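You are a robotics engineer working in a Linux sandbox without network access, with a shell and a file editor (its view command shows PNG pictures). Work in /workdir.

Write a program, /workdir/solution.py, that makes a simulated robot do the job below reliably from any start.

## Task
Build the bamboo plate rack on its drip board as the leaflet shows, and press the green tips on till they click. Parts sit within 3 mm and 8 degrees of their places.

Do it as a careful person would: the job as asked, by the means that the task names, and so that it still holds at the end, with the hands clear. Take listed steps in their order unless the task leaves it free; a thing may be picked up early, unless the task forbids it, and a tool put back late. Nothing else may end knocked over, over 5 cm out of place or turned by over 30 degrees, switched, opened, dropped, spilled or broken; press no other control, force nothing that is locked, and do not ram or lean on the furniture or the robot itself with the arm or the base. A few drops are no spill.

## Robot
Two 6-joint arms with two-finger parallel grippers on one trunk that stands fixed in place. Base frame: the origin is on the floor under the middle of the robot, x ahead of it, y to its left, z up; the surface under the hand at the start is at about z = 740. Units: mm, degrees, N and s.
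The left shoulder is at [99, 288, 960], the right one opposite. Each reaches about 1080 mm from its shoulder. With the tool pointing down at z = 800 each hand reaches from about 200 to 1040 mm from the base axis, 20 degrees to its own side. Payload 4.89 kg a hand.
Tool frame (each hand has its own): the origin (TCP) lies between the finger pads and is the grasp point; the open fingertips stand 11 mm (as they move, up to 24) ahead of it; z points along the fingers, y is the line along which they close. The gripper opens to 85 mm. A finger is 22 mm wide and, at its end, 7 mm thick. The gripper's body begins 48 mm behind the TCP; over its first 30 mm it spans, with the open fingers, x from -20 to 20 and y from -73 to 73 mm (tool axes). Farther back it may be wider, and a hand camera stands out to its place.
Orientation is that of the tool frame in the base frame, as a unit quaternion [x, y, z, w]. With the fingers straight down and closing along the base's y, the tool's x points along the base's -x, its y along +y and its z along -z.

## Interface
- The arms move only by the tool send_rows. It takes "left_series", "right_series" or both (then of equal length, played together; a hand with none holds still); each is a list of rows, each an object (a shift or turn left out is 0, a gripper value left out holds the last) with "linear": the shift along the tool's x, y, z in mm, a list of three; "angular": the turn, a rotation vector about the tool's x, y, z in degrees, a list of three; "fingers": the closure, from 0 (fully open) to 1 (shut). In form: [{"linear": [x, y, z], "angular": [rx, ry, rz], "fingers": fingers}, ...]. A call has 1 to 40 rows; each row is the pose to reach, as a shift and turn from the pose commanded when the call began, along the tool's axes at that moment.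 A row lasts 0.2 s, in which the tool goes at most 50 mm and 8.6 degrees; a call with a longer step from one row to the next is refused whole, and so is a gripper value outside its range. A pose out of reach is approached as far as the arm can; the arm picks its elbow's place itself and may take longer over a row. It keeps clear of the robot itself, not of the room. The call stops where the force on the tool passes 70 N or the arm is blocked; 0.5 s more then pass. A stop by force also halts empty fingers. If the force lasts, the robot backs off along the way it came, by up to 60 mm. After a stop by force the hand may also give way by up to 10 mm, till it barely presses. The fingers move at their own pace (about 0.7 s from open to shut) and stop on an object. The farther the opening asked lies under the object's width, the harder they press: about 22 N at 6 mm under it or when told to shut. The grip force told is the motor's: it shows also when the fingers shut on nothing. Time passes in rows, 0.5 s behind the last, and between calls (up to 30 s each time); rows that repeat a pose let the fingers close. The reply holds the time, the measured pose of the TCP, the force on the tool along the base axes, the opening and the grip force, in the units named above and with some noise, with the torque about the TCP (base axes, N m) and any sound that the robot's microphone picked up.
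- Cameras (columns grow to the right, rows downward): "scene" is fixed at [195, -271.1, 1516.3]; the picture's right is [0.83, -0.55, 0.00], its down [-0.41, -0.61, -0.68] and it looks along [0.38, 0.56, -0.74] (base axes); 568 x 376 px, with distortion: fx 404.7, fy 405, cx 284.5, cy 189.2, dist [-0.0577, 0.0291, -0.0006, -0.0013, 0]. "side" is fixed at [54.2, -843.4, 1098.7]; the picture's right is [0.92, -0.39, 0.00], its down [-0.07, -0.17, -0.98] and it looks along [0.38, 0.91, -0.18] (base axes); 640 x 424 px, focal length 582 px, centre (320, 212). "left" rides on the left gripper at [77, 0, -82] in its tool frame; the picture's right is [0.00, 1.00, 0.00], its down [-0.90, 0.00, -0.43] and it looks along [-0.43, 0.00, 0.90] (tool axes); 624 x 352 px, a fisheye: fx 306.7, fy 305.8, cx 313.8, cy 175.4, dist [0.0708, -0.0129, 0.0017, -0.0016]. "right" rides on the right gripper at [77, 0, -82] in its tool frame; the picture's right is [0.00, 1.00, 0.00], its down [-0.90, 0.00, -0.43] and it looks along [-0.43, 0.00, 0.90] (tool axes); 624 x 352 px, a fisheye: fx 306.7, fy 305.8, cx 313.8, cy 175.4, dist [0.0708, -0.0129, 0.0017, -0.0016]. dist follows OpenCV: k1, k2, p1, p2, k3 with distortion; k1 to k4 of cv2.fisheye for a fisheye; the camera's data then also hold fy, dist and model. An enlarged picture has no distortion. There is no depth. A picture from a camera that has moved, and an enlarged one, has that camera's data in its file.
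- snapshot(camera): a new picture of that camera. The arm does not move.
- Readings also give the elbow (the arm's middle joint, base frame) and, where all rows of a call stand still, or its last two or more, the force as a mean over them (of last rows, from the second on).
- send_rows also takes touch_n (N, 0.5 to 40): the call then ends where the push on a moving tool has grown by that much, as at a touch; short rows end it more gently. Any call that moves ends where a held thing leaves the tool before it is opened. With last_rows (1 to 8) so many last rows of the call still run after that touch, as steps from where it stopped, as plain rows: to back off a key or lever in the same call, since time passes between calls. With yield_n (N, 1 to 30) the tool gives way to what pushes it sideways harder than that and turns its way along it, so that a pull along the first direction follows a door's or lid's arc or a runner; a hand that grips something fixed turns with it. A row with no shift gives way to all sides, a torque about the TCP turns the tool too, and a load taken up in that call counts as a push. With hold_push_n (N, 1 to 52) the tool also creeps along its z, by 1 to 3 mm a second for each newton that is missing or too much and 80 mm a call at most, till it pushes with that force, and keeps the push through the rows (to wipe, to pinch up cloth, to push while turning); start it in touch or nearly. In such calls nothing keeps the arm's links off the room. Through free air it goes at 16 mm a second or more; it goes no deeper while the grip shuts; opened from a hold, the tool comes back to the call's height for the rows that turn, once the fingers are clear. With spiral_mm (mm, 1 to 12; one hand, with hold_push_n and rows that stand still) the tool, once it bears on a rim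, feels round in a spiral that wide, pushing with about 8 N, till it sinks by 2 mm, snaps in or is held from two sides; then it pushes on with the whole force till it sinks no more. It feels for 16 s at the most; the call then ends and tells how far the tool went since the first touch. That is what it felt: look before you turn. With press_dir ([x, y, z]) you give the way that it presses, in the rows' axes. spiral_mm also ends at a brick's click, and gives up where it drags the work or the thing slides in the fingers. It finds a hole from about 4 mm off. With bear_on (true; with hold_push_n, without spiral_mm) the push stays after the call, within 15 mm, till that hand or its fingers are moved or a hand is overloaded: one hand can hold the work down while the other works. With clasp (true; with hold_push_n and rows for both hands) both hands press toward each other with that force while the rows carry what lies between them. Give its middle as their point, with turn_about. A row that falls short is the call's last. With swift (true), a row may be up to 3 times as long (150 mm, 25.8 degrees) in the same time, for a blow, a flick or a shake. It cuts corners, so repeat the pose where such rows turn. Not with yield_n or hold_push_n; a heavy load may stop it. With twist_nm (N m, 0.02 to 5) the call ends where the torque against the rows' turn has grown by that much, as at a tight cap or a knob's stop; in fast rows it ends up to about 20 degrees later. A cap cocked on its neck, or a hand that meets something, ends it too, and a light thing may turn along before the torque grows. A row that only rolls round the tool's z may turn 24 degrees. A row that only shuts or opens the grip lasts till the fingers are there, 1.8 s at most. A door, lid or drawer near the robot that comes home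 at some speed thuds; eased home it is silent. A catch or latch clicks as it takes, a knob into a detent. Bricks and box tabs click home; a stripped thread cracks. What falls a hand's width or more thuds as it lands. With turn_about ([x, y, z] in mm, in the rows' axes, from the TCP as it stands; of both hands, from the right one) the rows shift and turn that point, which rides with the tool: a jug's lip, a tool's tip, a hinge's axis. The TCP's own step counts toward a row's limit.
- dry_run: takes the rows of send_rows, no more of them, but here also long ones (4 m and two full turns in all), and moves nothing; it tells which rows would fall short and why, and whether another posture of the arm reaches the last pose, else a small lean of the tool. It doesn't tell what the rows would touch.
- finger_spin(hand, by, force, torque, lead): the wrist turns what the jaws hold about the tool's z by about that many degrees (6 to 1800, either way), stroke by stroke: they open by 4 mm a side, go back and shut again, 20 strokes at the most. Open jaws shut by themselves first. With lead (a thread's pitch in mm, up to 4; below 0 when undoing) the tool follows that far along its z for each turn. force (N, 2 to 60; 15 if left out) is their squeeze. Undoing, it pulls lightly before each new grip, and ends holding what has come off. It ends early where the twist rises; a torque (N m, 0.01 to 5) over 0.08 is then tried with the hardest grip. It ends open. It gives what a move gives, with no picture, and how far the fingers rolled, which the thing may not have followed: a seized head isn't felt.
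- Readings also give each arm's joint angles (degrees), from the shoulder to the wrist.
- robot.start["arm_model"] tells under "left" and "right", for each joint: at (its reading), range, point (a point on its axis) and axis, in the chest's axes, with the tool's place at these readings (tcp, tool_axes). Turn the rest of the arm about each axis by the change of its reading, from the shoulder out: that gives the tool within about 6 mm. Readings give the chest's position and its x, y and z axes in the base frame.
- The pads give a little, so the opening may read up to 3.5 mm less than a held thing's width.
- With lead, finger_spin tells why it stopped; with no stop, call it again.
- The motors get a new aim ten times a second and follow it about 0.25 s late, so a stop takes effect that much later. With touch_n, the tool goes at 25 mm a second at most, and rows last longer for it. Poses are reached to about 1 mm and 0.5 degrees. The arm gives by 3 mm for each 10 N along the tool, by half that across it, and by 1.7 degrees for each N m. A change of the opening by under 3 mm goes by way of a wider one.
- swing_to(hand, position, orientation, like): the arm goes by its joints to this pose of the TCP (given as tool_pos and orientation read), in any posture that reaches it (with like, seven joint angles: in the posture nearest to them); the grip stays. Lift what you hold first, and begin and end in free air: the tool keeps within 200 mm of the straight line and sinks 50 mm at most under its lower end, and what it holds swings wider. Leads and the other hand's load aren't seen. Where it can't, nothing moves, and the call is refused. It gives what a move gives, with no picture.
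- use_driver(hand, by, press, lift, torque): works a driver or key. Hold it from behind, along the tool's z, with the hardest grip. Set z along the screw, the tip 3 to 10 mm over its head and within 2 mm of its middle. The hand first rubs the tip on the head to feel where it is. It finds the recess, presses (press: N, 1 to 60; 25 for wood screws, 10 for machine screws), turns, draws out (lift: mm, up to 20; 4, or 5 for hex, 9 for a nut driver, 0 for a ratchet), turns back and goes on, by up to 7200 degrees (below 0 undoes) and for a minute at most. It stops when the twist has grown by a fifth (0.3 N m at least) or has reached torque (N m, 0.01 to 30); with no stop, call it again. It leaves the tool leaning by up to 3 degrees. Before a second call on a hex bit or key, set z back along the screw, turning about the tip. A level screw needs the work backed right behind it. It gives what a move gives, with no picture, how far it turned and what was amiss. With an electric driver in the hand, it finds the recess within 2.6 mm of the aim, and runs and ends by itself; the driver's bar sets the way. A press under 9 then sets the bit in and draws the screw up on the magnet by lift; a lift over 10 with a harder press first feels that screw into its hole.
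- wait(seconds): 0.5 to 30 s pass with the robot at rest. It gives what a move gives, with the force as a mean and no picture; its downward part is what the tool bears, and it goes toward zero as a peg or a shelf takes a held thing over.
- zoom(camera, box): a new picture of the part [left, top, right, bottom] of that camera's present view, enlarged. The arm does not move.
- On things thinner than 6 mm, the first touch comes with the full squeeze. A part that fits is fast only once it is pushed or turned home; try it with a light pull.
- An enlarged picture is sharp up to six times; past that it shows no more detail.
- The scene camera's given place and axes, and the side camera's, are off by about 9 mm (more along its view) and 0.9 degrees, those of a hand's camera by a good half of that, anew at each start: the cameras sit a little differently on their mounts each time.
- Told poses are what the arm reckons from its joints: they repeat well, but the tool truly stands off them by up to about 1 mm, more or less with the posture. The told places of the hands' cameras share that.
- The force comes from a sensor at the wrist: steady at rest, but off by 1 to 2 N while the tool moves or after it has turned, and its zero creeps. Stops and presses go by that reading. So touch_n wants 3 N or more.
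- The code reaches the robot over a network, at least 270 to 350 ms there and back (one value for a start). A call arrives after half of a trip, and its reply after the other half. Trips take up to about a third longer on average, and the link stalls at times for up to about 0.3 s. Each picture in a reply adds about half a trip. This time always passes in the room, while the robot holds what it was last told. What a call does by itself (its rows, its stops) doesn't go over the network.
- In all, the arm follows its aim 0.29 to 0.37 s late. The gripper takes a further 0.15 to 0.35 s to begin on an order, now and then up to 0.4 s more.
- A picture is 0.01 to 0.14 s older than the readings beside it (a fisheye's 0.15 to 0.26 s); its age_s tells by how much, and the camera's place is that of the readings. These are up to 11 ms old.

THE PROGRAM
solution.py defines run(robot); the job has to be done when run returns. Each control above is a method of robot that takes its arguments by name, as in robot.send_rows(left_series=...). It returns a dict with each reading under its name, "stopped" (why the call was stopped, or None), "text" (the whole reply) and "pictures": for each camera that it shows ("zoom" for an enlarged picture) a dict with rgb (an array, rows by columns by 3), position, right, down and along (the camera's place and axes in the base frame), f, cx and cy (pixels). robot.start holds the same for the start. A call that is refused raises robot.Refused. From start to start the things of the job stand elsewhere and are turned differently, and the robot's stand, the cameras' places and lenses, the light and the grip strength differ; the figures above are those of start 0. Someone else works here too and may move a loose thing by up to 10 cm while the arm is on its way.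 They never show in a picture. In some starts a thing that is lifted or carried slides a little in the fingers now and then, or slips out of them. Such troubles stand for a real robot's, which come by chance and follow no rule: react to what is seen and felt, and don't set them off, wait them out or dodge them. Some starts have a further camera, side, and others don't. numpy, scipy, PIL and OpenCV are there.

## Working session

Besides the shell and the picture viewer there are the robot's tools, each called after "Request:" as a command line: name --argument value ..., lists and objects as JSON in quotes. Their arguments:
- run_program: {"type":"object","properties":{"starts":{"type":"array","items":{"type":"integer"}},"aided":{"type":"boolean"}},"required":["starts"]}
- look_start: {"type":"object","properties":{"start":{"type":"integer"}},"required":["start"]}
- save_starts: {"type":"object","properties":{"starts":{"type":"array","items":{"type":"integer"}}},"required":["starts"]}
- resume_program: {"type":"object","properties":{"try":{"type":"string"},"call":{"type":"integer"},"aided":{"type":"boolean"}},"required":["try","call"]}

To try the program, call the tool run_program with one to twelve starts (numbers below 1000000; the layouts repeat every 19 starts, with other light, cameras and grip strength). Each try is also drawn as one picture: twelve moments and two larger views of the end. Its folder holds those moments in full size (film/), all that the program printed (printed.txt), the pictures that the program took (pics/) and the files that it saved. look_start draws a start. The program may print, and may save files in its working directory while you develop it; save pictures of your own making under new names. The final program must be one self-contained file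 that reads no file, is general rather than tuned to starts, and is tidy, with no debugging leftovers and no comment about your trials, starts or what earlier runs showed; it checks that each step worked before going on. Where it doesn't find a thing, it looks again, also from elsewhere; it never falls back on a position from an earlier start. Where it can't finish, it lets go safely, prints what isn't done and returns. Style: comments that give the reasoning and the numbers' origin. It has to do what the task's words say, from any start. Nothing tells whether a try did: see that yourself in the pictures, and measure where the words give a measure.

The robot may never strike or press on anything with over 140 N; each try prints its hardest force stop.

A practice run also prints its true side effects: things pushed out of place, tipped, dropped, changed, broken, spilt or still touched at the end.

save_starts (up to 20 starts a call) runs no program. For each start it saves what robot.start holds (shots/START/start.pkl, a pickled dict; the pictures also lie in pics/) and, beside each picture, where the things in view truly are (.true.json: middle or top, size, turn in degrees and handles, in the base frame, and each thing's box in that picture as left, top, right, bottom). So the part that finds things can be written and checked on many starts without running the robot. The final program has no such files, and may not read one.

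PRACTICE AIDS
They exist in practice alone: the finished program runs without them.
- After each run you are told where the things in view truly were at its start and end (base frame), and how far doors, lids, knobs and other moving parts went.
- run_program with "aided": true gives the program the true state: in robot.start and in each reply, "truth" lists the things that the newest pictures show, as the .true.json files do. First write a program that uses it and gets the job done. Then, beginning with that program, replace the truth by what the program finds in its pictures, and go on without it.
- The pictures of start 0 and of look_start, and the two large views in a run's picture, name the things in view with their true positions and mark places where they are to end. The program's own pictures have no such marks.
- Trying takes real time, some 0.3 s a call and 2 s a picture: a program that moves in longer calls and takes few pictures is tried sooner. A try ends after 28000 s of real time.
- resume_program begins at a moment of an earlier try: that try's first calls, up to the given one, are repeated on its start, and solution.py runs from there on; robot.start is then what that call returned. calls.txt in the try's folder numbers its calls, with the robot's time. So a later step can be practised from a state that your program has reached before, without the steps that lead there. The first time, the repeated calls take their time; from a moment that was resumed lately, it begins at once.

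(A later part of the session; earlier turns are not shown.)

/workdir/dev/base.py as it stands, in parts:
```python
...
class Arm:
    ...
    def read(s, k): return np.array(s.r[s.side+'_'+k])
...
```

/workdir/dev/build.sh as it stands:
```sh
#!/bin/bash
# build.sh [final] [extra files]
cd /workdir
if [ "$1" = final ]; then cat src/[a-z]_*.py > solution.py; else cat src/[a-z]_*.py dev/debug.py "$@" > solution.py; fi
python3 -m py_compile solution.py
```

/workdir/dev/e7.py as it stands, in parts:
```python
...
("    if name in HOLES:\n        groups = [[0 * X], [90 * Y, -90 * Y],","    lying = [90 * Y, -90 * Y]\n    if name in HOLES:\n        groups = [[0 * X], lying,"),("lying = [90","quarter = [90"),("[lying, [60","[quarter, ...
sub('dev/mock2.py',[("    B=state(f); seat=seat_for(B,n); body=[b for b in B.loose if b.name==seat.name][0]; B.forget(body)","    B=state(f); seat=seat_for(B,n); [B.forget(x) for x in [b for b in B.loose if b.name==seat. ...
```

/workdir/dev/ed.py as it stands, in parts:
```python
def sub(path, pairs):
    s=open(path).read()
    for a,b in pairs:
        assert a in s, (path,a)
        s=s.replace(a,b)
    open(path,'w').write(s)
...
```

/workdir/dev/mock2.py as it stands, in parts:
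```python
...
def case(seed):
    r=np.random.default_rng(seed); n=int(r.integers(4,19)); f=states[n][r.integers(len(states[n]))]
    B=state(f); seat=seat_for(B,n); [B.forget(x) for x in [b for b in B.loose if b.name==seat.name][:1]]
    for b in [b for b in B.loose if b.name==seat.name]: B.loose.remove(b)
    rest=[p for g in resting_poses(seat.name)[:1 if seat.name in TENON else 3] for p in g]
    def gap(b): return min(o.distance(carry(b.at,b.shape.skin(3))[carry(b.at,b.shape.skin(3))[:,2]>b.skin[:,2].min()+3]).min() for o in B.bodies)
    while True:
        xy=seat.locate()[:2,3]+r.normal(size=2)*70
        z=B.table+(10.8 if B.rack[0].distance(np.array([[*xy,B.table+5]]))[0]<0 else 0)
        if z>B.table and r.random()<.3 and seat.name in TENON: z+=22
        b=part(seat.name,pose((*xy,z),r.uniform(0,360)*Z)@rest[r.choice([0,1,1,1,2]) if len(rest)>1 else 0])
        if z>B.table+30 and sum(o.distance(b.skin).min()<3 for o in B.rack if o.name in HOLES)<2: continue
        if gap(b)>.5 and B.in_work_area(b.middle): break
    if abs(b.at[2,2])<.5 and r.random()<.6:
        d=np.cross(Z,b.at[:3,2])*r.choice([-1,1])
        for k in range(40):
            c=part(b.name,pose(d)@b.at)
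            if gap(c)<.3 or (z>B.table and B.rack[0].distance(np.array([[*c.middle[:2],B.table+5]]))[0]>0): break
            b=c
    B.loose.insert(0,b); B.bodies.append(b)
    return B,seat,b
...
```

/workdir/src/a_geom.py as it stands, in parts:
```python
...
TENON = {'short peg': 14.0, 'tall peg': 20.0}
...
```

```bash
cd /workdir && sed -n 1,300p src/e_build.py
```

```text
# ---------------------------------------------------------------- gripping

# Where the pads may hold a part: a point and the closing axis in the part's frame, the width there,
# how much wider the fingers come, and how far under the point they may reach.
Hold = collections.namedtuple('Hold', 'point axis width spare depth cost')
# tool is the hand's pose in the part's frame; turn spins a round part to suit the hand.
Grasp = collections.namedtuple('Grasp', 'tool turn width opening cost firm')
MAKESHIFT = 30         # a hold of this cost only serves to bring a part to a better place
AMPLE = 8.0            # room to spare beyond this is no better


def round_holds(body):
    width, spare, depth, heights = {
        'short peg': (12, 12, 16, (63, 45, 25)), 'tall peg': (12, 12, 13, (104, 70, 35)),
        'tip': (17, 14, 7, (8,)), 'spoon pot': (56, 18, 16, (66, 45, 20))}[body.name]
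    up, length = body.at[2, :3], body.shape.z[-1]
    lying = abs(up[2]) < 0.9
    axes = [unit(np.cross(Z, up))] if lying else [carry(spin(Z, a), X) for a in range(0, 180, 15)]
    holds = []
    for (z, cost), axis in itertools.product(zip(heights, (0, 20, MAKESHIFT)), axes):
        holds += [Hold(z * Z, axis, width, spare, depth, cost), Hold(z * Z, axis, width, 6, depth, cost + 8)]
        # Along the wall the hand has to lean sideways, with one fingertip close to the table.
        holds += [Hold(z * Z, carry(spin(Z, roll), axis), width, 5, width / 8, MAKESHIFT + cost + abs(roll))
                  for roll in (-15, -8, 8, 15) if lying]
    if lying and length <= OPEN - 5:       # from end to end, where it has rolled up against something
        holds.append(Hold(length / 2 * Z, Z, length, 5, depth, MAKESHIFT + 10))
    if lying and body.name == 'tip':       # askew, it turns in the closing fingers
        holds += [Hold(8 * Z, carry(spin(up, a), Z), 19, 10, depth, 2 * MAKESHIFT)
                  for a in range(15, 180, 15) if a != 90]
    return holds


def beam_holds(body):
    half, _, top = body.shape.bounds[1]
    holds = []
    for x in (0, -20, 20, half - 10, 10 - half, *((-50, 50) if body.name == 'long rail' else ())):
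        cost = abs(x) / 2 if abs(x) <= 20 else MAKESHIFT + abs(x) / 4
        holds += [Hold((x, 0, 10), Y, 18, spare, 8, cost + more) for spare, more in ((20, 0), (9, 8))]
        holds.append(Hold((x, 0, top / 2), Z, top, 14, 8, MAKESHIFT + cost))
        # Along the wall the hand has to lean sideways; the beam then rolls a little in the grip.
        holds += [Hold((x, 0, 10), carry(spin(X, roll), axis), 21, 10, 1, 2 * MAKESHIFT + cost + abs(roll))
                  for axis in (Y, Z) for roll in (-20, -10, 10, 20)]
    if body.name == 'cross bar' and body.at[2, 2] > 0.9:
        # Lengthwise, with the fingers in the notches: the hand can then lean away from the wall.
        holds.append(Hold((0, 0, 16), X, 65.4, 6, 4.5, 10))
        holds += [Hold((x, 0, 16), X, 13.7, 6, 4.5, MAKESHIFT + 20) for x in (-58.15, 58.15)]
    return holds


def grasps_of(body):
    """All ways to grip a part as it lies."""
    grasps = []
    for hold in beam_holds(body) if body.name in HOLES else round_holds(body):
        point, axis = carry(body.at, hold.point), body.at[:3, :3] @ hold.axis
        if abs(axis[2]) > 0.5:
            continue
        # The fingertips stay 2.5 mm above the part's underside, and so above what it lies on.
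        below = np.arange(0, hold.depth + 2.6, 0.5)
        depth = below[body.distance(point - np.outer(below, Z)) < 0.1].max() - 2.5
        level = hold.axis if abs(body.at[2, 2]) >= 0.9 else np.cross(Z, body.at[2, :3])
        turn = spin(Z, 0 if body.name in HOLES else 90 - heading(level))
        for side, pitch in itertools.product((axis, -axis), (0, 10, 20, 30, 38, 45, 52, 60)):
            ahead = unit(np.cross(Z, side))
            frame = pose(point)
            frame[:3, :3] = np.c_[ahead, side, np.cross(ahead, side)]
            # A pad, 22 wide, leans on its lower corner; its cut at the point's level is centred.
            p = np.radians(max(pitch, 0.01))
            corner = (depth * np.tan(p) - min(depth / np.tan(p), 22 / np.cos(p) - depth * np.tan(p))) / 2
            # Drawn back, the other corner stays off the table when the part is turned over.
            for sign, back in itertools.product((1, -1) if pitch else (1,),
                                                (0, 10) if pitch == 45 else (0,)):
                tool = (frame @ shift(sign * (corner - back), 0, depth) @ spin(Y, sign * pitch)
                        @ shift(sign * 11, 0, -fingertip(hold.width)))
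                # Leaning one way brings the camera over the part, the other way down beside it.
                cost = hold.cost + pitch * (0.3 if sign > 0 else 0.45) + 2 * back
                grasps.append(Grasp(inv(body.at) @ tool, turn, hold.width, hold.width + hold.spare, cost,
                                    hold.cost < MAKESHIFT and not back))
    return grasps


def turns_of(name):
    """The turns about its z that leave a part looking the same."""
    return [spin(Z, a) for a in range(0, 360, 180 if name in HOLES else 15)]


# ---------------------------------------------------------------- building

class Seat(collections.namedtuple('Seat', 'name guides locate depth')):
    """A part's place in the rack: locate() gives its pose from those of the guides it is set on,
    and it meets them depth mm above that."""

    def holds(self, body):
        off = inv(self.locate()) @ body.at
        return (body.name == self.name and norm(off[:3, 3]) < 2 and angle_between(off[:3, 2], Z) < 5
                and (body.name not in HOLES or abs(off[1, 0]) < 0.03))


# How closely a part is aimed (mm, degrees) and how far aside it is tried after a miss. Chamfers
# lead pins and tenons in from 1.4 mm off and the ring has 0.6 mm to spare, a half-lap just 0.3 mm.
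AIMS = {'cross bar': (0.5, 0.4, 1.2), 'long rail': (0.25, 0.13, 0.4), 'short peg': (0.45, 9, 1),
        'tall peg': (0.45, 9, 1), 'tip': (0.45, 9, 1), 'spoon pot': (0.3, 9, 0.7)}


class GiveUp(Exception):
    """The job cannot be finished."""


class Builder(Worker):
    """Picks parts up and sets them into the rack."""

    def __init__(self, robot):
        super().__init__(robot)
        self.failed = []       # poses of the tool in which a grasp went wrong
        self.as_picked = None  # the tool's pose in the frame of the held part when it was gripped

    def room_for(self, tool, gap):
        """Room to spare for the hand as it comes straight down to a pose; negative if none."""
        if angle_between(tool[:3, 2], -Z) > 62 or self.planner.clearance(tool, gap) < 0:
            return -1.0
        return min(AMPLE, *(self.planner.clearance(shift(z=up) @ tool, gap)
                            for up in (7, 25, 50)))

    def wrist_travel(self, start, goal):
        postures = [self.planner.linkage.posture(tool) for tool in (start, goal)]
        return abs(postures[0][0] - postures[1][0]) / 40 if all(postures) else 10.0

    def best_place(self, places, grasp, start):
        """Of the poses in which a part may be put, the best for this grasp, and its merit."""
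        best, places = (None, -np.inf), [at @ grasp.turn for at in places]
        for cost, k in sorted((self.wrist_travel(start, at @ grasp.tool), k) for k, at in enumerate(places)):
            if AMPLE - cost <= best[1]:
                break
            room = self.room_for(places[k] @ grasp.tool, grasp.opening)
            if room >= 0 and room - cost > best[1]:
                best = places[k], room - cost
        return best

    def spare_places(self, name):
        """Lists of poses at the clearest spot of the table, those nearest to upright first."""
        spots = carry(self.mat, list(itertools.product(range(-270, -40, 15), range(-200, 130, 15), [12])))
        room = np.min([body.distance(spots, 115.0) for body in self.bodies[1:]], axis=0)
        spot = spots[np.argmax(room - norm(spots - carry(self.mat, (-130, 0, 0)), axis=1) / 20)]
        for rank in resting_poses(name):
            places = []
            for rest in rank:
                # A round part on its side has to be gripped from its top end to be stood up again.
                onward = [grasp for grasp in grasps_of(part(name, rest))
                          if name in HOLES or abs(rest[2, 2]) > 0.1
                          or abs(angle_between(grasp.tool[:3, 2], -Z) - (30 if name in TENON else 45)) < 0.1]
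                for turn in range(0, 360, 20):
                    body = part(name, pose((*spot[:2], self.table), turn * Z) @ rest)
                    if (all(other.distance(body.skin).min() > 8 for other in self.bodies[1:])
                            and any(self.room_for(body.at @ grasp.tool, grasp.opening) >= 0 for grasp in onward)):
                        places.append(body.at)
            yield places

    def plan(self, body, seated):
        """A grasp and where it takes the part: to one of the seated poses (None) if any grasp can,
        else to a spare place, where it lies clear or better turned. None if it cannot be gripped."""
        def cost(grasp):
            tool = body.at @ grasp.tool
            failures = sum(norm(tool[:3, 3] - failed[:3, 3]) < 8 and norm(turn_of(tool @ inv(failed))) < 25
                           for failed in self.failed)
            return grasp.cost + self.wrist_travel(self.arm.aim, tool) + 15 * failures

        @functools.cache
        def room_at_part(k):
            tool, gap = body.at @ grasps[k].tool, grasps[k].opening
            if body.distance(carry(tool, hand_skin(round(gap))[:, :3])).min() < 1:
                return -1.0
            return self.room_for(tool, gap)

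        grasps = grasps_of(body)
        ranking = sorted((cost(grasp), k) for k, grasp in enumerate(grasps))
        with self.supposing(gone=[body]):
            for places in filter(None, itertools.chain([seated], self.spare_places(body.name))):
                best, most = None, -np.inf
                for price, k in ranking:
                    if 2 * AMPLE - price < most + 3:
                        break
                    if ((grasps[k].firm or places is not seated)
                            and room_at_part(k) >= max(0, most + 2 + price - AMPLE)):
                        place, merit = self.best_place(places, grasps[k], body.at @ grasps[k].tool)
                        if merit + room_at_part(k) - price > most:
                            best, most = (grasps[k], place), merit + room_at_part(k) - price
                if best:
                    return best[0], None if places is seated else best[1]
        return None

    @contextlib.contextmanager
    def supposing(self, gone=(), added=()):
        """For a while, plans as if some bodies were gone and others were there."""
        present = list(self.bodies)
        self.bodies[:] = [body for body in (*present, *added) if body not in gone]
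        try:
            yield
        finally:
            self.bodies[:] = present

    def ways_out(self, body, angles):
        """Yields the shifts, shortest first, that take a part past all else to where it can be
        gripped from straight above."""
        grasps = [grasp for grasp in grasps_of(body)
                  if angle_between((body.at @ grasp.tool)[:3, 2], -Z) < 8]
        # Only what stands beside the part is in its way, not what it lies on.
        waist = body.skin[body.skin[:, 2] > body.middle[2] - 1]
        room = [min(3, other.distance(waist).min() - 0.5) for other in self.bodies]
        ways = [carry(spin(Z, angle), X) for angle in angles]
        for far in range(6, 170, 6):
            ways = [way for way in ways if all(other.distance(waist + far * way).min() > least
                                               for other, least in zip(self.bodies, room))]
            for way in ways if far % 18 == 0 else ():
                moved = part(body.name, pose(far * way) @ body.at)
                if self.in_work_area(moved.middle) and any(
                        self.room_for(moved.at @ grasp.tool, grasp.opening) > 2 for grasp in grasps):
                    yield far * way

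    def plan_stroke(self, body):
        """The hand's pose with its shut fingertips on the part, its stroke and the part's shift."""
        is_round = body.name not in HOLES and abs(body.at[2, 2]) < 0.9
        axis = unit(body.at[:3, 2 if is_round else 0] * (1, 1, 0))
        for way in self.ways_out(body, heading(axis) + np.arange(0, 360, 90 if is_round else 30)):
            ahead = unit(way)
            lengthwise = abs(axis @ ahead) > 0.95
            rolls = is_round and not lengthwise
            # Drawn lengthwise, a part is touched ahead of its middle, so that it trails straight.
            length = np.ptp(body.skin @ ahead)
            for lead in (-5, 0, 4) if rolls else (0.22 * length, 0) if lengthwise else (0,):
                above = body.middle + (not rolls) * lead * ahead + np.outer(np.arange(-30, 60, 0.5), Z)
                top = above[body.distance(above) < 0.1][-1] + rolls * lead * ahead
                # What rolls goes half as far as the hand, till it is out from under the tips.
                stroke, moved = ((26 - 2 * lead) * ahead, (9 - lead) * ahead) if rolls else (way, way)
                for pitch, turn in itertools.product(sorted(span(45, 15), key=abs), (0, 180, 90, -90)):
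                    tool = (pose(top + 11 * abs(np.sin(np.radians(pitch))) * Z)
                            @ attitude(heading(way) + turn) @ spin(Y, pitch) @ shift(z=-fingertip(0)))
                    # Leaning fingers touch with one edge, which has to lie across a round part.
                    steady = not (is_round and pitch and abs(tool[:3, 1] @ axis) > 0.5)
                    if steady and all(self.room_for(pose(k * stroke + 2 * Z) @ tool, 0) >= 0
                                      for k in np.linspace(0, 1, 7)):
                        return tool, stroke, moved
        raise Mishap(f'the {body.name} is out of the reach of the fingers')

    def draw_out(self, body):
        """Where the hand has no room to grip a part, its fingertips bear lightly on the part's
        top and draw it into the open."""
        with self.supposing(gone=[body]):
            tool, stroke, way = self.plan_stroke(body)
        self.go(shift(z=15) @ tool, 0)
        if self.arm.slide(-19 * Z, 8, touch_n=4) and self.arm.aim[2, 3] < tool[2, 3] + 4:
            self.arm.slide(-0.8 * Z)       # the arm gives 0.3 mm a newton
            self.arm.slide(stroke, 20, rest=3, touch_n=15)
            body.at = pose(way) @ body.at
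        self.arm.slide(15 * Z, 30)
        self.lose(body, f'the {body.name} had to be drawn into the open first')

    def pick(self, body, grasp):
        arm = self.arm
        tool = body.at @ grasp.tool
        rise = self.rise(body, tool)
        self.go(shift(z=rise) @ tool, grasp.opening)
        # A last look from close by, for the part may have been moved since it was seen.
        if not self.confirm(self.look_at(body), body):
            if body in self.stock:
                self.relocate(self.stock)
            self.lose(body, f'the {body.name} is not where it was')
        tool = body.at @ grasp.tool
        self.failed.append(tool)
        must(arm.play([shift(z=rise - 14) @ tool]))
        if arm.slide((14 - rise) * Z, 25, touch_n=5):
            if arm.measured[2, 3] > tool[2, 3] + 2.5:
                self.lose(body, f'the fingers met something at the {body.name}')
            arm.slide(2 * Z)
        arm.grip(0)
        if not -4 < arm.gap - grasp.width < (2.5 if grasp.firm else 6):
            arm.grip(grasp.opening)
            self.lose(body, f'the fingers missed the {body.name}')
        self.failed.pop()
        self.forget(body)
        # The closing fingers centre the part between them.
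        off = carry(inv(tool), arm.measured[:3, 3])
        self.held, self.as_picked = body, grasp.tool @ shift(off[0], 0, off[2])
        self.grasp = grasp._replace(tool=self.as_picked)
        must(arm.slide(30 * Z, 60))

    @staticmethod
    def rise(body, tool):
        """How far the hand has to rise from a part till its fingertips are 25 mm above it."""
        tips = carry(tool, 24 * Z)
        near = body.skin[norm((body.skin - tips)[:, :2], axis=1) < 45]
        return max(near[:, 2].max(initial=0) - tips[2], 15) + 25

    def confirm(self, view, body):
        """Fits a loose part anew; False if it is not within a few mm of where it was."""
        twist = 3 if body.name in HOLES or abs(body.at[2, 2]) < 0.9 else 0
        return fit_on_table(view, [body], self.others(body), 1.5, 4, twist) > 0.5

    def measure_held(self, view):
        body = self.held = part(self.held.name, view.tool @ inv(self.as_picked))
```

```bash
cd /workdir && sed -n 301,600p src/e_build.py
```

```text
        if fit_in_fingers(view, body, self.bodies) < 0.45:
            raise Mishap(f'the {body.name} does not show in the fingers as it should')
        self.grasp = self.grasp._replace(tool=inv(body.at) @ view.tool)

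    def hover(self, seat, place):
        """A pose near the seat from which the camera sees past the held part to the guides."""
        wood = [body for body in self.bodies if body.name in WOODEN]
        best, most = None, -np.inf
        for up, x, y in itertools.product((20, 45, 130), (0, -30, -70), (0, -24, 24, -40, 40)):
            merit = 0.8 - up / 400 - np.hypot(x, y) / 250
            tool = place @ self.grasp.tool
            tool = shift(*(tool[:2, :2] @ (x, y)), seat.depth + up) @ tool
            if merit <= most or self.planner.clearance(tool, self.arm.gap, self.load()) < 3:
                continue
            eye, held = (tool @ self.mount)[:3, 3], part(seat.name, tool @ inv(self.grasp.tool))
            marks = np.vstack([guide.edges(eye)[:, :3] for guide in seat.guides])
            marks = marks[part(seat.name, place).distance(marks) < 30]
            hand = Body('hand', hand_shape(self.arm.gap), tool)
            seen = in_sight(marks, eye, [hand, held, *set(self.bodies) - set(seat.guides)])
            merit -= max(0.8 - seen.mean(), 0)
            if seat.name in TENON:         # a peg's foot shows poorly with wood behind it
                foot = carry(held.at, np.vstack([circle(z * Z, 9, 12)[:, :3] for z in (0, 20)]))
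                merit -= 0.5 * (1 - in_sight(foot + 140 * unit(foot - eye), eye, wood).mean())
            if merit > most:
                best, most = tool, merit
        if best is None:
            raise Mishap(f'there is no room over the place of the {seat.name}')
        return best

    def line_up(self, seat):
        """Measures the held part and its guides in one picture, so that the errors of the camera
        and the arm drop out; gives the tool's pose for the part at home."""
        turns = [seat.locate() @ turn for turn in turns_of(seat.name)]
        place, _ = self.best_place(turns, self.grasp, self.arm.aim)
        if place is None:
            raise Mishap(f'the {seat.name} cannot be set in as it is held')
        turn = inv(seat.locate()) @ place
        self.go(self.hover(seat, place))
        self.held.at = self.arm.aim @ inv(self.grasp.tool)
        foot = part(seat.name, place).skin
        view = self.look_over(np.vstack([foot[foot[:, 2] < place[2, 3] + 25], self.held.skin]), 20)
        self.measure_held(view)
        merit = self.track_rack(view, place)
        merit = min((self.refit(view, guide) for guide in seat.guides if guide.name in SHAPES
                     and Outline(view, [guide], self.others(guide)).usable), default=merit)
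        if merit < 0.45:
            self.relocate(self.rack)
            raise Mishap(f'the place of the {seat.name} was not where it had been')
        return seat.locate() @ turn @ self.grasp.tool

    def track_rack(self, view, near):
        """The board lies loose, so all that is built on it may have slid a little."""
        firm = [body for body in self.rack if body.name in ('board', 'ring', 'pin', *HOLES)]
        frame, others, before = pose(near[:3, 3]), self.others(*firm), firm[0].at
        if Outline(view, firm, others).agreement() < 0.45:
            moves = grid_of_moves(frame, span(4, 0.7), span(4, 0.7), [0], [0], [0], span(1, 0.5))
            search([view], firm, others, moves, 0.7)
        merit = fit([view], firm, others, frame, (1, 1, 0, 0, 0, 0.2), 1.2)
        if merit < 0.45:
            move_bodies(firm, before @ inv(firm[0].at))
        move_bodies([body for body in self.rack if body not in firm], firm[0].at @ inv(before))
        return merit

    def refit(self, view, body):
        """Fits a built-in part within its play: a peg can lean, the others can lie a little aside."""
        others, leans = self.others(body), body.name in TENON
        if Outline(view, [body], others).agreement() < 0.6:
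            aside, lean = span(0 if leans else 3, 0.5), span(2.5 if leans else 0, 0.25)
            search([view], [body], others, grid_of_moves(body.at, aside, aside, [0], lean, lean, [0]), 0.5)
        play = (0.3, 0.3, 0, 1, 1, 0) if leans else (1, 1, 0, 0, 0, 0.2)
        return fit([view], [body], others, body.at, play, 1.2)

    def feel_home(self, seat, home, widening):
        """Lowers the part until it bears. Stopped high, it stands on a rim, and is lifted and tried
        a little aside; rubbing it about would drag the loose board along."""
        arm = self.arm
        slack, twist_slack, step = AIMS[seat.name]
        above = shift(z=seat.depth + 3) @ home
        self.go(shift(z=8) @ above)
        # A single picture is least sure along the tool's x, so that way is tried first.
        level = spin(Z, yaw_and_lean(home)[0])
        for x, y in ((0, 0), (0, 0), (1, 0), (-1, 0), (0, 1), (0, -1), (2, 0), (-2, 0)):
            aside = widening * step * carry(level, (x, y, 0))
            arm.settle(pose(aside) @ above, inv(self.grasp.tool)[:3, 3], slack, twist_slack)
            touched = arm.slide(-(seat.depth + 10) * Z, 9, touch_n=7)
            short = arm.measured[2, 3] - home[2, 3]
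            if seat.name == 'tip':
                for force in (12, 20):
                    if not arm.heard_snap and touched and short < 5.5 and self.holding():
                        arm.slide(-12 * Z, 6, touch_n=force)
                if arm.heard_snap:
                    return
            elif touched and abs(short) < 3 and self.holding():
                return
            if not self.holding():
                raise Mishap(f'the {seat.name} slipped from the fingers')
            must(arm.slide((above[2, 3] - arm.aim[2, 3]) * Z, 60))
            if short < 5:      # no rim is as low as this: the part has slid in the fingers
                break
        raise Mishap(f'the {seat.name} did not go home')

    def set_in(self, seat, widening):
        self.feel_home(seat, self.line_up(seat), widening)
        body = self.let_go(seat.locate(), self.rack)
        view = self.look_at(body)
        self.track_rack(view, body.at)
        if self.refit(view, body) < 0.35:
            body.at = seat.locate()
            if self.refit(self.look_down(body.middle, 150), body) < 0.35:
                self.lose(body, f'the {body.name} does not show in its place')
        return body

    def let_go(self, at, group):
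        body, self.held = part(self.held.name, at), None
        self.arm.grip(self.grasp.opening)
        self.bodies.append(body)
        group.append(body)
        self.arm.slide(self.rise(body, self.arm.aim) * Z, 100)
        return body

    def put_down(self, place):
        self.go(shift(z=25) @ place @ self.grasp.tool)
        if place[2, 2] < 0.9:
            # On an end or a round side it has to be set down truly level, or it topples or rolls.
            self.held.at = self.arm.aim @ inv(self.grasp.tool)
            with contextlib.suppress(Mishap):
                self.measure_held(self.look_at(self.held))
            self.go(shift(z=25) @ place @ self.grasp.tool)
        self.arm.slide(-32 * Z, 12, touch_n=4)
        self.let_go(place, self.loose)
        self.loose.insert(0, self.loose.pop())

    def put_aside(self):
        """Lays the held part on the table, whichever way up the grasp allows."""
        for places in self.spare_places(self.held.name):
            place, _ = self.best_place(places, self.grasp, self.arm.aim)
            if place is not None:
                return self.put_down(place)
        raise Mishap(f'there is no place to put the {self.held.name} down')

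    def holding(self):
        return self.held is not None and self.arm.gap > min(self.grasp.width - 5, 12)

    def recover(self, mishap):
        """Lifts the hand clear after a mishap, and takes note if the part has fallen."""
        print(f'Trying again: {mishap}')
        self.arm.wait()
        self.arm.aim = self.arm.measured
        if self.held and not self.holding():
            self.lost.append(part(self.held.name, self.arm.aim @ inv(self.grasp.tool)))
            self.held = None
        if self.planner.linkage.posture(shift(z=30) @ self.arm.aim):
            self.arm.slide(30 * Z, 60)

    def find_lost(self):
        while self.lost:
            body = self.lost.pop()
            self.hunt(body.name, [body.middle])

    def fetch(self, bodies, seated):
        """Picks up one of the parts; False if it could only be brought to a better place."""
        for body in bodies:
            plan = self.plan(body, seated)
            if plan is not None:
                grasp, place = plan
                self.pick(body, grasp)
                if place is not None:
                    self.put_down(place)
                return place is None
            if body.name in TENON:     # a fallen peg is freed before others are set in around it
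                break
        self.draw_out(bodies[0])

    def take(self, seat):
        if all(body.name != seat.name for body in self.loose):
            self.hunt(seat.name)
        bodies = [body for body in self.loose if body.name == seat.name]
        if not bodies:
            raise GiveUp(f'no {seat.name} is to be found')
        return self.fetch(bodies, [seat.locate() @ turn for turn in turns_of(seat.name)])

    def clear_around(self, pegs):
        """Brings into the open those loose parts that the pegs, once they stand, would shut in."""
        def shut_in(body):
            with self.supposing(gone=[body, *self.stock[1:]], added=pegs):
                return not any(self.room_for(body.at @ grasp.tool, grasp.opening) > 3
                               for grasp in grasps_of(body))

        for _ in range(10):
            try:
                if self.held is not None:
                    self.put_aside()
                self.find_lost()
                bodies = [body for body in self.loose if body not in self.stock and shut_in(body)]
                if not bodies:
                    return
                self.fetch(bodies, [])
            except Mishap as mishap:
                self.recover(mishap)

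    def install(self, seat):
        misses = 0
        for _ in range(14):
            try:
                if self.held is not None and self.held.name != seat.name:
                    self.put_aside()
                if self.held is None:
                    misses = 0
                    self.find_lost()
                    # What went missing at its seat may turn out to be in it.
                    for body in filter(seat.holds, self.loose):
                        self.loose.remove(body)
                        self.rack.append(body)
                        return body
                    if not self.take(seat):
                        continue
                misses += 1
                if misses % 4:
                    return self.set_in(seat, 0.6 + 0.4 * (misses % 4))
                self.put_aside()       # three misses with one grasp: take it afresh
            except Mishap as mishap:
                self.recover(mishap)
        raise GiveUp(f'a {seat.name} could not be set in')

    def build(self):
        _, ring, *pins = self.rack

        def bar_seat(pair):
            return Seat('cross bar', pair, lambda: pair[0].at @ shift(y=17) @ spin(Z, 90), 9)

        def rail_seat(side):
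            def locate():
                a, b = (carry(bar.at, (side * 42, 0, 0)) for bar in bars)
                return pose((a + b) / 2, heading(b - a) * Z)
            return Seat('long rail', bars, locate, 20)

        def peg_seat(name, rail, x):
            return Seat(name, [rail], lambda: rail.at @ shift(x, 0, 22 - TENON[name]), TENON[name])

        def tip_seat(peg):
            return Seat('tip', [peg], lambda: pose(carry(peg.at, 120 * Z)), 8)

        def filled(seats):
            return [part(seat.name, seat.locate()) for seat in seats]

        bars = [self.install(bar_seat(pair)) for pair in (pins[:2], pins[2:])]
        # The far side first, so that the hand need not reach over what it has built.
        sides = sorted((-1, 1), key=lambda side: -rail_seat(side).locate()[0, 3])
        rails = [self.install(rail_seat(side)) for side in sides]
        shorts = [peg_seat('short peg', rail, x) for rail in rails for x in (-38, 0, 38)]
        talls = [peg_seat('tall peg', rail, x) for rail in rails for x in (-76, 76)]
        self.clear_around(filled(shorts + talls) + filled(map(tip_seat, filled(talls))))
        for seat in shorts:
            self.install(seat)
        for peg in [self.install(seat) for seat in talls]:
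            self.install(tip_seat(peg))
        self.install(Seat('spoon pot', [ring], lambda: ring.at, 9))

    def withdraw(self):
        """Lets go of what is still held, and takes the hand up and away from the work."""
        if self.held is not None:
            try:
                self.put_aside()
            except Mishap:
                self.arm.slide(-250 * Z, 25, touch_n=4)
                self.arm.grip(self.grasp.opening)
                self.held = None
                self.arm.slide(60 * Z)
        with contextlib.suppress(Mishap):
            self.go(pose((*AT_EASE, self.table + 330)) @ DOWN, OPEN)


def run(robot):
    # The right hand is not needed, and waits out of the left one's way.
    right = Arm(robot, 'right')
    right.slide(np.array([450, -450, 1080]) - right.aim[:3, 3], 230)
    builder = Builder(robot)
    try:
        builder.get_bearings()
        builder.survey()
        builder.build()
    except (GiveUp, Mishap) as reason:
        print(f'Stopped: {reason}')
    builder.withdraw()
    built = collections.Counter(body.name for body in builder.rack)
    left = [f'{count - built[name]} x {name}' for name, count in COUNTS.items() if built[name] < count]
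    print('Not set in: ' + ', '.join(left) if left else 'The rack is built.')
```

```bash
cd /workdir && cat dev/debug.py dev/drop.py dev/mock.py dev/off.py dev/ed.py
```

```text
# ================= development hooks (never part of the final program)
import os as _os, pickle as _pk, sys as _sys, time as _time, traceback as _tb
np.set_printoptions(precision=2, suppress=True, linewidth=170)
_S = dict(n=0, w=None, calls=0, truth=None)
def _desc(b): return f'{b.name}({b.at[0,3]:.1f},{b.at[1,3]:.1f},{b.at[2,3]:.1f}|{heading(b.at[:3,0]):.1f} t{angle_between(b.at[:3,2],Z):.1f})'
def _log(*a): print('  .', *a, flush=True)
def _draw(v, groups, others=()):
    im = np.clip(v.rgb[:, :, ::-1], 0, 255).astype(np.uint8).copy() if not hasattr(v, 'im') else v.im
    for g in groups:
        o = Outline(v, g, others)
        if not o.usable: continue
        sl = max(.8, .3*o.scale); off, st = o.offsets(3*sl)
        for p, d, s in zip(o.pixels, off, st):
            cv2.circle(im, tuple(np.round(p*16).astype(int)), 18, (255, 0, 0) if abs(d) < sl and s > FAINT_EDGE else (0, 0, 255), -1, cv2.LINE_AA, 4)
    v.im = im
    _os.makedirs('dbg', exist_ok=True); cv2.imwrite(f'dbg/{v.n:03d}.jpg', im, [1, 88])
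_fit0 = fit
def fit(views, bodies, others, frame, play, reach=2.0):
    view = views[0]
    before = bodies[0].at.copy()
    r = _fit0(views, bodies, others, frame, play, reach)
    names = [f.name for f in _tb.extract_stack()]
    if not any(n in names for n in ('find_beams', 'find_green', 'hole_pixels', 'recognise')):
        d = inv(frame) @ bodies[0].at @ inv(before) @ frame
        _log(f'fit v{view.n} {_desc(bodies[0])} x{len(bodies)} agree {r:.2f} moved', d[:3, 3], turn_of(d))
        for v in views: _draw(v, [bodies], others)
    return r
_zoom0 = Worker.zoom
def _zoom(self, box):
    v = _zoom0(self, box); _S['w'] = self; v.n = _S['calls']
    _os.makedirs('dbg', exist_ok=True)
    _pk.dump(dict(tool=v.tool, gap=self.arm.gap, mount=self.mount.copy(), f=v.f, c=v.centre, table=self.table, mat=self.mat,
                  bodies=[(b.name, b.at, b in self.rack) for b in self.bodies], held=self.held and self.held.name, in_hand=self.grasp and inv(self.grasp.tool), truth=_S['truth']), open(f'dbg/{v.n:03d}.pkl', 'wb'))
    return v
Worker.zoom = _zoom
def _wrap(cls, name, before=None, after=None):
    f0 = getattr(cls, name)
    def f(self, *a, **k):
        if before: before(self, *a, **k)
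        r = f0(self, *a, **k)
        if after: after(self, r, *a, **k)
        return r
    setattr(cls, name, f)
_wrap(Worker, 'calibrate', after=lambda s, r, *a: _log('calib', r, (inv(s.nominal)@s.mount)[:3, 3], turn_of(inv(s.nominal)@s.mount), 'table', round(s.table, 2)))
_wrap(Worker, 'map_room', after=lambda s, r, *a: _log('room', r, r and ('wall', s.bodies[0].shape.low[1, 1])))
_wrap(Worker, 'survey', after=lambda s, r, *a: len(s.rack) == 6 and _log('survey', s.missing(), [_desc(b) for b in s.loose if 'peg' not in b.name or b.at[2, 2] < .9]))
_wrap(Builder, 'install', before=lambda s, seat: print(f'== {seat.name} call {_S["calls"]} t={s.arm.reply["time"]}', flush=True))
def _mh0(s, *a): _S['ih'] = inv(s.grasp.tool)
def _mh1(s, r, *a):
    s.in_hand = inv(s.grasp.tool); d = shift(z=-12) @ s.in_hand @ inv(_S['ih']) @ shift(z=12); _log('in hand moved', d[:3, 3], turn_of(d), 'foot', s.in_hand[:3, 3]-_S['ih'][:3, 3])
_wrap(Builder, 'measure_held', _mh0, _mh1)
def _pl(s, r, body, seat):
    if r is None: return _log('plan NONE', _desc(body))
    g = r[0]; t = body.at @ g.tool; y, l = yaw_and_lean(t)
    _log('plan', _desc(body), f'w{g.width} cost {g.cost:.0f} yaw {y:.0f} lean', l[:2].round(), 'at', g.tool[:3, 3].round(1), 'to', 'seat' if r[1] is None else _desc(part(body.name, r[1])))
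_wrap(Builder, 'plan', after=_pl)
_wrap(Builder, 'line_up', after=lambda s, r, seat: _log('home', r[:3, 3], 'yaw', round(yaw_and_lean(r)[0], 2), 'seat', _desc(part(seat.name, seat.locate()))))
_wrap(Builder, 'feel_home', after=lambda s, r, seat, home, w: _log('short', round(s.arm.measured[2, 3] - home[2, 3], 1)))
_wrap(Worker, 'examine', after=lambda s, r, name, g: _log('examine', name, g.round(1).tolist(), 'call', _S['calls'], r and _desc(s.loose[0])))
def _state(s, seat):
    _pk.dump(dict(mount=s.mount, table=s.table, mat=s.mat, wall=s.bodies[0].shape.low[1, 1], aim=s.arm.aim, start={k: s.robot.start[k] for k in ('arm_model', 'chest position')},
        bodies=[(b.name, b.at, b in s.rack, b in s.stock, b in s.loose) for b in s.bodies[:2] + s.rack + [b for b in s.bodies[2:] if b not in s.rack]]), open(f'dbg/state_{len(s.rack) - 6:02d}_{_S["calls"]}.st', 'wb'))
    if len(s.rack) - 6 >= _STOP: raise GiveUp('dev stop')
_wrap(Builder, 'install', before=_state)
_STOP = 99
_wrap(Builder, 'plan_stroke', after=lambda s, r, b: _log('stroke', _desc(b), yaw_and_lean(r[0]), r[1]))
_wrap(Worker, 'hunt', before=lambda s, *a: _log('hunt', a, 'call', _S['calls']))
class _Robot:
    def __init__(s, r): s._r = r; s.start = r.start; s.Refused = r.Refused
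    def __getattr__(s, n):
        def f(**k):
            r = getattr(s._r, n)(**k); _S['calls'] += 1
            if r.get('truth'):
                _S['truth'] = r['truth']
                for t in (r['truth']['things'] if isinstance(r['truth'], dict) else r['truth']):
                    K = _S.setdefault('known', []); c = np.array(t['centre']); w = _S['w']
                    if not any(n == t['name'] and norm(c - p) < 4 for n, p in K):
                        K.append((t['name'], c))
                        if w and len(w.loose) + len(w.rack) > 22 and not (w.held and w.held.name == t['name']) and not any(b.name == t['name'] and norm(b.middle - c) < 3 for b in w.rack):
                            _log('TRUTH new', t['name'], t['centre'], t['yaw'], t['tilt'])
            if n == 'send_rows' and 'left_series' in k:
                o = {a: b for a, b in k.items() if a not in ('left_series', 'press_dir')}
                extra = [l for l in r['text'].split('\n') if not l.startswith(('time', 'left_', 'right_', 'chest', 'left joints', 'right joints'))]
                rows = k['left_series']
                if o or extra or (len(rows) == 1 and 'fingers' in rows[0]) or _VERBOSE:
                    _log(f'c{_S["calls"]} t{r["time"]} n{len(rows)}', o or '', 'p', r['left_tool_pos'], 'y%.2f' % yaw_and_lean(pose(turn=Rotation.from_quat(r['left_orientation']).as_rotvec(degrees=True)))[0], 'F', r['left_force'], 'gap', r['left_finger_gap'], ' | '.join(extra).replace('the force on the tool changed by as much as was asked; the commanded pose now lies on the row\'s line, as far along as the tool got', 'TOUCH')[:400])
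            return r
        return f
_VERBOSE = False
_run0 = run
def run(robot):
    t = _time.time(); c = _time.process_time()
    out = _sys.stdout; _sys.stdout = open('log.txt', 'w')
    try: _run0(_Robot(robot))
    except Exception: print(''.join(_tb.format_exc().splitlines(True)[-4:]))
    _sys.stdout.close(); _sys.stdout = out
    L = [l.replace('Trying again: ', '').replace('; the commanded pose is now the measured one', '') for l in open('log.txt') if not l.startswith(('  .', '==', 'Not set in'))]
    L = [l for k, l in enumerate(L) if l not in L[max(k-1,0):k]]
    print(''.join(L[-12:])[-300:], f'real {_time.time()-t:.0f}s cpu {_time.process_time()-c:.0f}s')

# dev: drops parts at random moments, and skips seats that cannot be filled
_D = dict(rng=None, due=None, done=False)
_P = {'cross bar': .3, 'long rail': .3, 'short peg': .3, 'tall peg': .4, 'tip': .5, 'spoon pot': .9}
def _pk0(s, body, grasp):
    if _D['rng'] is None: _D['rng'] = np.random.default_rng(int(s.table * 1e4))
    _D['due'] = None
    if not _D['done'] and _D['rng'].random() < _P[body.name]: _D['due'] = int(_D['rng'].integers(2, 30))
    _D['done'] = True
_wrap(Builder, 'pick', before=_pk0)
_play0 = Arm.play
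def _play(self, poses, gap=None, gap_from=0, **o):
    w = _S['w']
    if w and w.held and _D['due'] is not None and self is w.arm and gap is None and not o:
        if _D['due'] <= len(poses):
            k, _D['due'] = _D['due'], None
            _play0(self, poses[:k], min(self.gap + 10, 85), max(k - 3, 0))
            _log('DROP', w.held.name, self.aim[:3, 3], 'call', _S['calls'])
            _play0(self, [self.aim], 0)
            return 'dropped ' + w.held.name
        _D['due'] -= len(poses)
    return _play0(self, poses, gap, gap_from, **o)
Arm.play = _play
_inst0 = Builder.install
def _inst(self, seat):
    _D['done'] = False
    if getattr(seat.guides[0], 'ghost', False): return None
    try: return _inst0(self, seat)
    except GiveUp as e:
        if seat.name in HOLES: raise
        print('SKIPPED', e)
        _state(self, seat)
        stuck = [b for b in self.loose if b.name == seat.name and b not in self.stock]
        if stuck and 'be found' not in str(e): self.loose.remove(stuck[0])
        g = part(seat.name, seat.locate()); g.ghost = True
        return g
Builder.install = _inst
# kinematic dry run of the planning on random layouts
exec(open('/workdir/dev/off.py').read())
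import io
class Outline:
    def __init__(s,*a): s.usable=True
def layout(seed):
    r=np.random.default_rng(seed)
    B=state('runs/017_start136/dbg/state_00_52.st' if False else sorted(glob.glob('runs/017_start136/dbg/state_00_*.st'))[0])
    mat=pose((r.choice([623,675,722]),r.choice([229,280,330]),740))
    room=B.bodies[0]; room.at=mat; B.mat=mat; B.table=740.
    leaf=Body('leaflet',LEAFLET,mat@shift(r.uniform(168,200),r.choice([0,0,-98,41,-55]))@LEAFLET_LEAN)
    while True:
        B.rack=board_set(mat@pose((r.uniform(30,75),r.uniform(-25,36),0),(r.choice([-90,-90,-90,90])+r.normal()*5)*Z))
        B.stock=block_set(mat@pose((r.uniform(0,75),r.uniform(-250,-170),0),(r.normal()*8+r.choice([0,0,180]))*Z))
        if B.rack[0].distance(B.stock[0].skin).min()>15 and leaf.distance(np.vstack([b.skin for b in B.stock])).min()>10: break
    B.loose=B.stock[1:]; B.bodies[:]=[room,leaf]+B.rack+B.stock
    for name in ['long rail']*2+['cross bar']*2+['spoon pot']+['tip']*4:
        while True:
            lo,hi={'tip':((-280,-325),(185,240)),'spoon pot':((-280,-60),(100,297)),'cross bar':((-260,50),(250,300)),'long rail':((-260,-300),(150,200))}[name]
            b=part(name,mat@pose((*r.uniform(lo,hi),0),r.uniform(-180,180)*Z))
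            s=carry(inv(mat),b.skin)
            if all(o.distance(b.skin).min()>18 for o in B.bodies[1:]) and s[:,1].max()<322 and s[:,1].min()>-335 and B.in_work_area(b.middle): break
        B.loose.append(b); B.bodies.append(b)
    return B
def mock(B):
    A=B.arm; A.reply=dict(A.reply); A.time=0
    def setp(T): A.aim=T; A.reply['left_tool_pos']=T[:3,3]; A.reply['left_orientation']=Rotation.from_matrix(T[:3,:3]).as_quat()
    setp(pose((600,230,1050))@DOWN)
    def play(poses,gap=None,gap_from=0,**o):
        prev=A.aim
        for p in poses:
            d=inv(prev)@p; assert norm(d[:3,3])<50 and norm(turn_of(d))<8.6,(norm(d[:3,3]),norm(turn_of(d))); prev=p
        setp(poses[-1]); A.time+=.2*len(poses)
        if gap is not None: A.reply['left_finger_gap']=gap if gap else A.want
    A.play=play; A.wait=lambda:None; A.want=0
    pick=B.pick
    def pk(body,grasp): A.want=grasp.width; pick(body,grasp); A.want=0
    B.pick=pk
    B.zoom=lambda box:None; B.confirm=lambda v,b:True; B.measure_held=lambda v:None; B.track_rack=lambda v,n:1; B.refit=lambda v,b:1
    def fh(seat,home,w): B.go(shift(z=seat.depth+11)@home); setp(home)
    B.feel_home=fh
    def fl():
        while B.lost: b=B.lost.pop(); B.loose.insert(0,b); B.bodies.append(b)
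    B.find_lost=fl
    def draw(body):
        with B.supposing(gone=[body]): tool,stroke,way=B.plan_stroke(body)
        B.go(shift(z=15)@tool,0); setp(pose(stroke+15*Z)@tool); body.at=pose(way)@body.at; B.lose(body,'drawn '+body.name)
    B.draw_out=draw
    pd=B.put_down
    def put(place): print('put down',B.held.name); pd(place); b=B.loose[0]; b.at=b.at if b.name not in TENON else pose((*b.middle[:2],B.table),heading(b.at[:3,2])*Z)@resting_poses(b.name)[0][0]
    B.put_down=put
    return B
if __name__=='__main__':
  for seed in (range(int(sys.argv[1]),int(sys.argv[2])) if len(sys.argv)==3 else map(int,sys.argv[1].split(','))):
    B=mock(layout(seed)); t=time.time(); out=io.StringIO()
    with contextlib.redirect_stdout(out):
        try: B.build(); res='ok'
        except (GiveUp,Mishap) as e: res='FAIL '+str(e)+' '+' '.join(f"{b.name}{carry(inv(B.mat),b.middle)[:2].round()}|{heading(b.at[:3,0]):.0f}" for b in B.loose if b.name in str(e))+f' mat{B.mat[:2,3]} board{carry(inv(B.mat),B.rack[0].middle)[:2].round()}|{heading(B.rack[0].at[:3,0]):.0f}'
    print(seed,res,f'{time.time()-t:.0f}s',dict(collections.Counter(l.replace('Trying again: ','') for l in out.getvalue().splitlines())) or '',flush=True)
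import pickle,sys,json,glob,time,os
for f in sorted(glob.glob('/workdir/src/[a-z]_*.py')): exec(compile(open(f).read(),f,'exec'))
np.set_printoptions(precision=2,suppress=True,linewidth=160)
M0=shift(77, 0, -82) @ spin(Y, -25.56) @ spin(Z, 90)
ALL=dict(SHAPES,board=BOARD,ring=RING,pin=PIN,block=BLOCK,leaflet=LEAFLET)
def load(run,n,mount=None):
    d=pickle.load(open(f'/workdir/runs/{run}/dbg/{n:03d}.pkl','rb'))
    pic=sorted(glob.glob(f'/workdir/runs/{run}/pics/*_zoom.png'),key=lambda f:int(os.path.basename(f).split('_')[0]))[nums(run).index(n)]
    rgb=cv2.imread(pic)[:,:,::-1]
    v=View(dict(rgb=rgb,f=d['f'],cx=d['c'][0],cy=d['c'][1]),d['tool'],d['gap'],d['mount'] if mount is None else mount); v.n=n; v.d=d
    v.bodies=[Body(n,ALL[n],at) for n,at,_ in d['bodies'] if n in ALL]
    v.js=json.load(open(pic[:-3]+'json')); v.pic=pic
    return v
def nums(run): return sorted(int(os.path.basename(f)[:-4]) for f in glob.glob(f'/workdir/runs/{run}/dbg/*.pkl'))
def draw(v,groups,others=(),up=1):
    im=np.clip(v.rgb[:,:,::-1],0,255).astype(np.uint8).copy()
    if up!=1: im=cv2.resize(im,None,fx=up,fy=up,interpolation=cv2.INTER_CUBIC)
    for g in groups:
        o=Outline(v,g,others)
        if not o.usable: continue
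        sl=max(.8,.3*o.scale); off,st=o.offsets(3*sl)
        for p,d,s in zip(o.pixels,off,st):
            cv2.circle(im,tuple(np.round(((p+.5)*up-.5)*16).astype(int)),16,(255,0,0) if abs(d)<sl and s>FAINT_EDGE else (0,0,255),-1,cv2.LINE_AA,4)
    return im
def grid(ims,cols,size=None):
    if size: ims=[cv2.resize(i,(size,size),interpolation=cv2.INTER_AREA) for i in ims]
    while len(ims)%cols: ims=ims+[ims[0]*0]
    return np.vstack([np.hstack(ims[i:i+cols]) for i in range(0,len(ims),cols)])
def desc(b): return f'{b.name}({b.at[0,3]:.1f},{b.at[1,3]:.1f},{b.at[2,3]:.1f}|{heading(b.at[:3,0]):.1f} t{angle_between(b.at[:3,2],Z):.1f})'
def state(path):
    d=pickle.load(open(path,'rb')); st=pickle.load(open('/workdir/shots/0/start.pkl','rb')); st.update(d['start'])
    class R: start=st
    B=Builder(R); B.mount[:]=d['mount']; B.table=d['table']; B.mat=d['mat']; B.arm.aim=d['aim']; wall=d['wall']
    room=Boxes([(-450,400,-1500,wall,-60,-1.5),(-1500,600,wall,wall+300,-60,1200),(390,700,-1500,1000,-60,1200),(-175,175,-1000,-440,0,102),(-128,128,-440,-346,0,102),(175,390,-1000,-400,0,270)])
    for n,at,r,s,l in d['bodies']:
        b=Body(n,room,at) if n=='room' else part(n,at) if n in SHAPES else Body(n,ALL[n],at)
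        B.bodies.append(b)
        for g,k in ((B.rack,r),(B.stock,s),(B.loose,l)):
            if k: g.append(b)
    return B
@functools.cache
def tint(run):
    for k in nums(run):
        v=load(run,k)
        if v.tool[2,3]>1180: return float(np.median(v.yellowness()[surfaces(v)['table']]))
def sub(path, pairs):
    s=open(path).read()
    for a,b in pairs:
        assert a in s, (path,a)
        s=s.replace(a,b)
    open(path,'w').write(s)
def cut(path,a,b,new):
    s=open(path).read(); i=s.index(a); j=s.index(b,i) if b else len(s)
    open(path,'w').write(s[:i]+new+s[j:])
```

```bash
cd /workdir && python3 - <<'E'
exec(open('dev/ed.py').read())
sub('dev/mock2.py',[("rest[r.choice([0,1,1,1,2]) if len(rest)>1 else 0]","rest[0 if seat.name in TENON else r.choice([0,1,2,1,3])]")])
E
export OMP_NUM_THREADS=1
(timeout 500 python3 dev/mock2.py 0 30 > /tmp/m2.txt 2>&1 &) ; timeout 500 python3 dev/mock.py 0 10 > /tmp/m1.txt 2>&1; cat /tmp/m1.txt; cat /tmp/m2.txt
```

```text
0 ok 21s 
1 ok 31s {'put down tip': 1}
2 ok 40s {'put down spoon pot': 1}
3 ok 18s 
4 ok 17s 
5 ok 17s 
6 ok 24s {'put down tip': 1}
7 ok 23s {'put down tip': 1}
8 ok 21s 
9 ok 17s 
0 FAIL tip(619.2,436.4,739.6|5.9 t0.0) 12s {'the tip is out of the reach of the fingers': 1}
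1 ok tall peg(788.3,280.0,779.0|-135.5 t90.0) 1s 
2 ok tip(626.0,437.8,748.7|54.0 t90.0) 5s {'put down tip': 1}
3 ok tip(445.1,393.6,740.0|-150.4 t0.0) 5s {'put down tip': 1}
4 ok tip(731.1,411.3,748.4|29.1 t90.0) 4s {'put down tip': 1}
5 ok tip(689.9,288.9,758.9|-0.3 t90.0) 4s {'put down tip': 1}
6 FAIL tall peg(722.4,456.2,746.2|18.6 t90.0) 2s {'the tall peg is out of the reach of the fingers': 1}
7 ok spoon pot(537.0,88.5,824.6|-102.5 t180.0) 30s {'put down spoon pot': 1}
8 ok tip(693.4,478.4,748.4|38.5 t90.0) 4s {'put down tip': 1}
9 FAIL tall peg(668.5,527.2,745.6|-6.0 t90.0) 4s {'the tall peg is out of the reach of the fingers': 1}
10 ok tip(782.8,233.2,739.9|153.2 t0.0) 1s 
11 ok short peg(771.3,258.5,778.3|46.7 t90.0) 1s 
12 ok tall peg(571.9,152.4,745.9|41.4 t90.0) 3s {'put down tall peg': 1}
13 ok tip(419.7,268.5,739.6|94.1 t0.0) 0s 
14 ok short peg(758.1,209.8,745.6|-91.3 t90.0) 5s {'drawn short peg': 1}
15 ok tip(566.3,272.7,740.2|-78.7 t0.0) 1s 
16 ok tall peg(493.2,288.5,745.6|55.8 t90.0) 3s {'put down tall peg': 1}
17 ok tip(713.9,171.1,758.9|77.4 t90.0) 3s {'put down tip': 1}
18 ok tip(631.9,214.6,756.0|-150.2 t180.0) 13s {'put down tip': 1}
19 ok tall peg(590.9,239.2,746.0|132.6 t90.0) 3s {'put down tall peg': 1}
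20 ok tip(639.9,174.8,739.9|-110.1 t0.0) 0s 
21 ok short peg(655.5,405.6,779.0|-118.1 t90.0) 2s {'put down short peg': 1}
22 ok tip(711.0,77.1,750.3|165.4 t0.0) 0s 
23 ok short peg(651.9,378.0,745.5|78.5 t90.0) 3s {'put down short peg': 1}
24 ok short peg(602.9,227.8,745.5|-20.5 t90.0) 2s {'put down short peg': 1}
25 ok tall peg(852.2,417.5,745.5|-76.7 t90.0) 6s {'drawn tall peg': 1, 'put down tall peg': 1}
26 FAIL tip(454.3,441.8,748.2|-103.4 t90.0) 4s {'the tip is out of the reach of the fingers': 1}
27 ok short peg(612.1,391.4,745.5|-10.8 t90.0) 1s 
28 ok tall peg(595.1,127.6,778.4|18.1 t90.0) 3s {'put down tall peg': 1}
29 ok spoon pot(566.0,250.6,767.7|-45.6 t90.0) 2s 
```

```bash
cd /workdir && dev/build.sh dev/drop.py && wc -l solution.py && rm -rf dev/src_v3 && cp -r src dev/src_v3
```

```text
2066 solution.py
```

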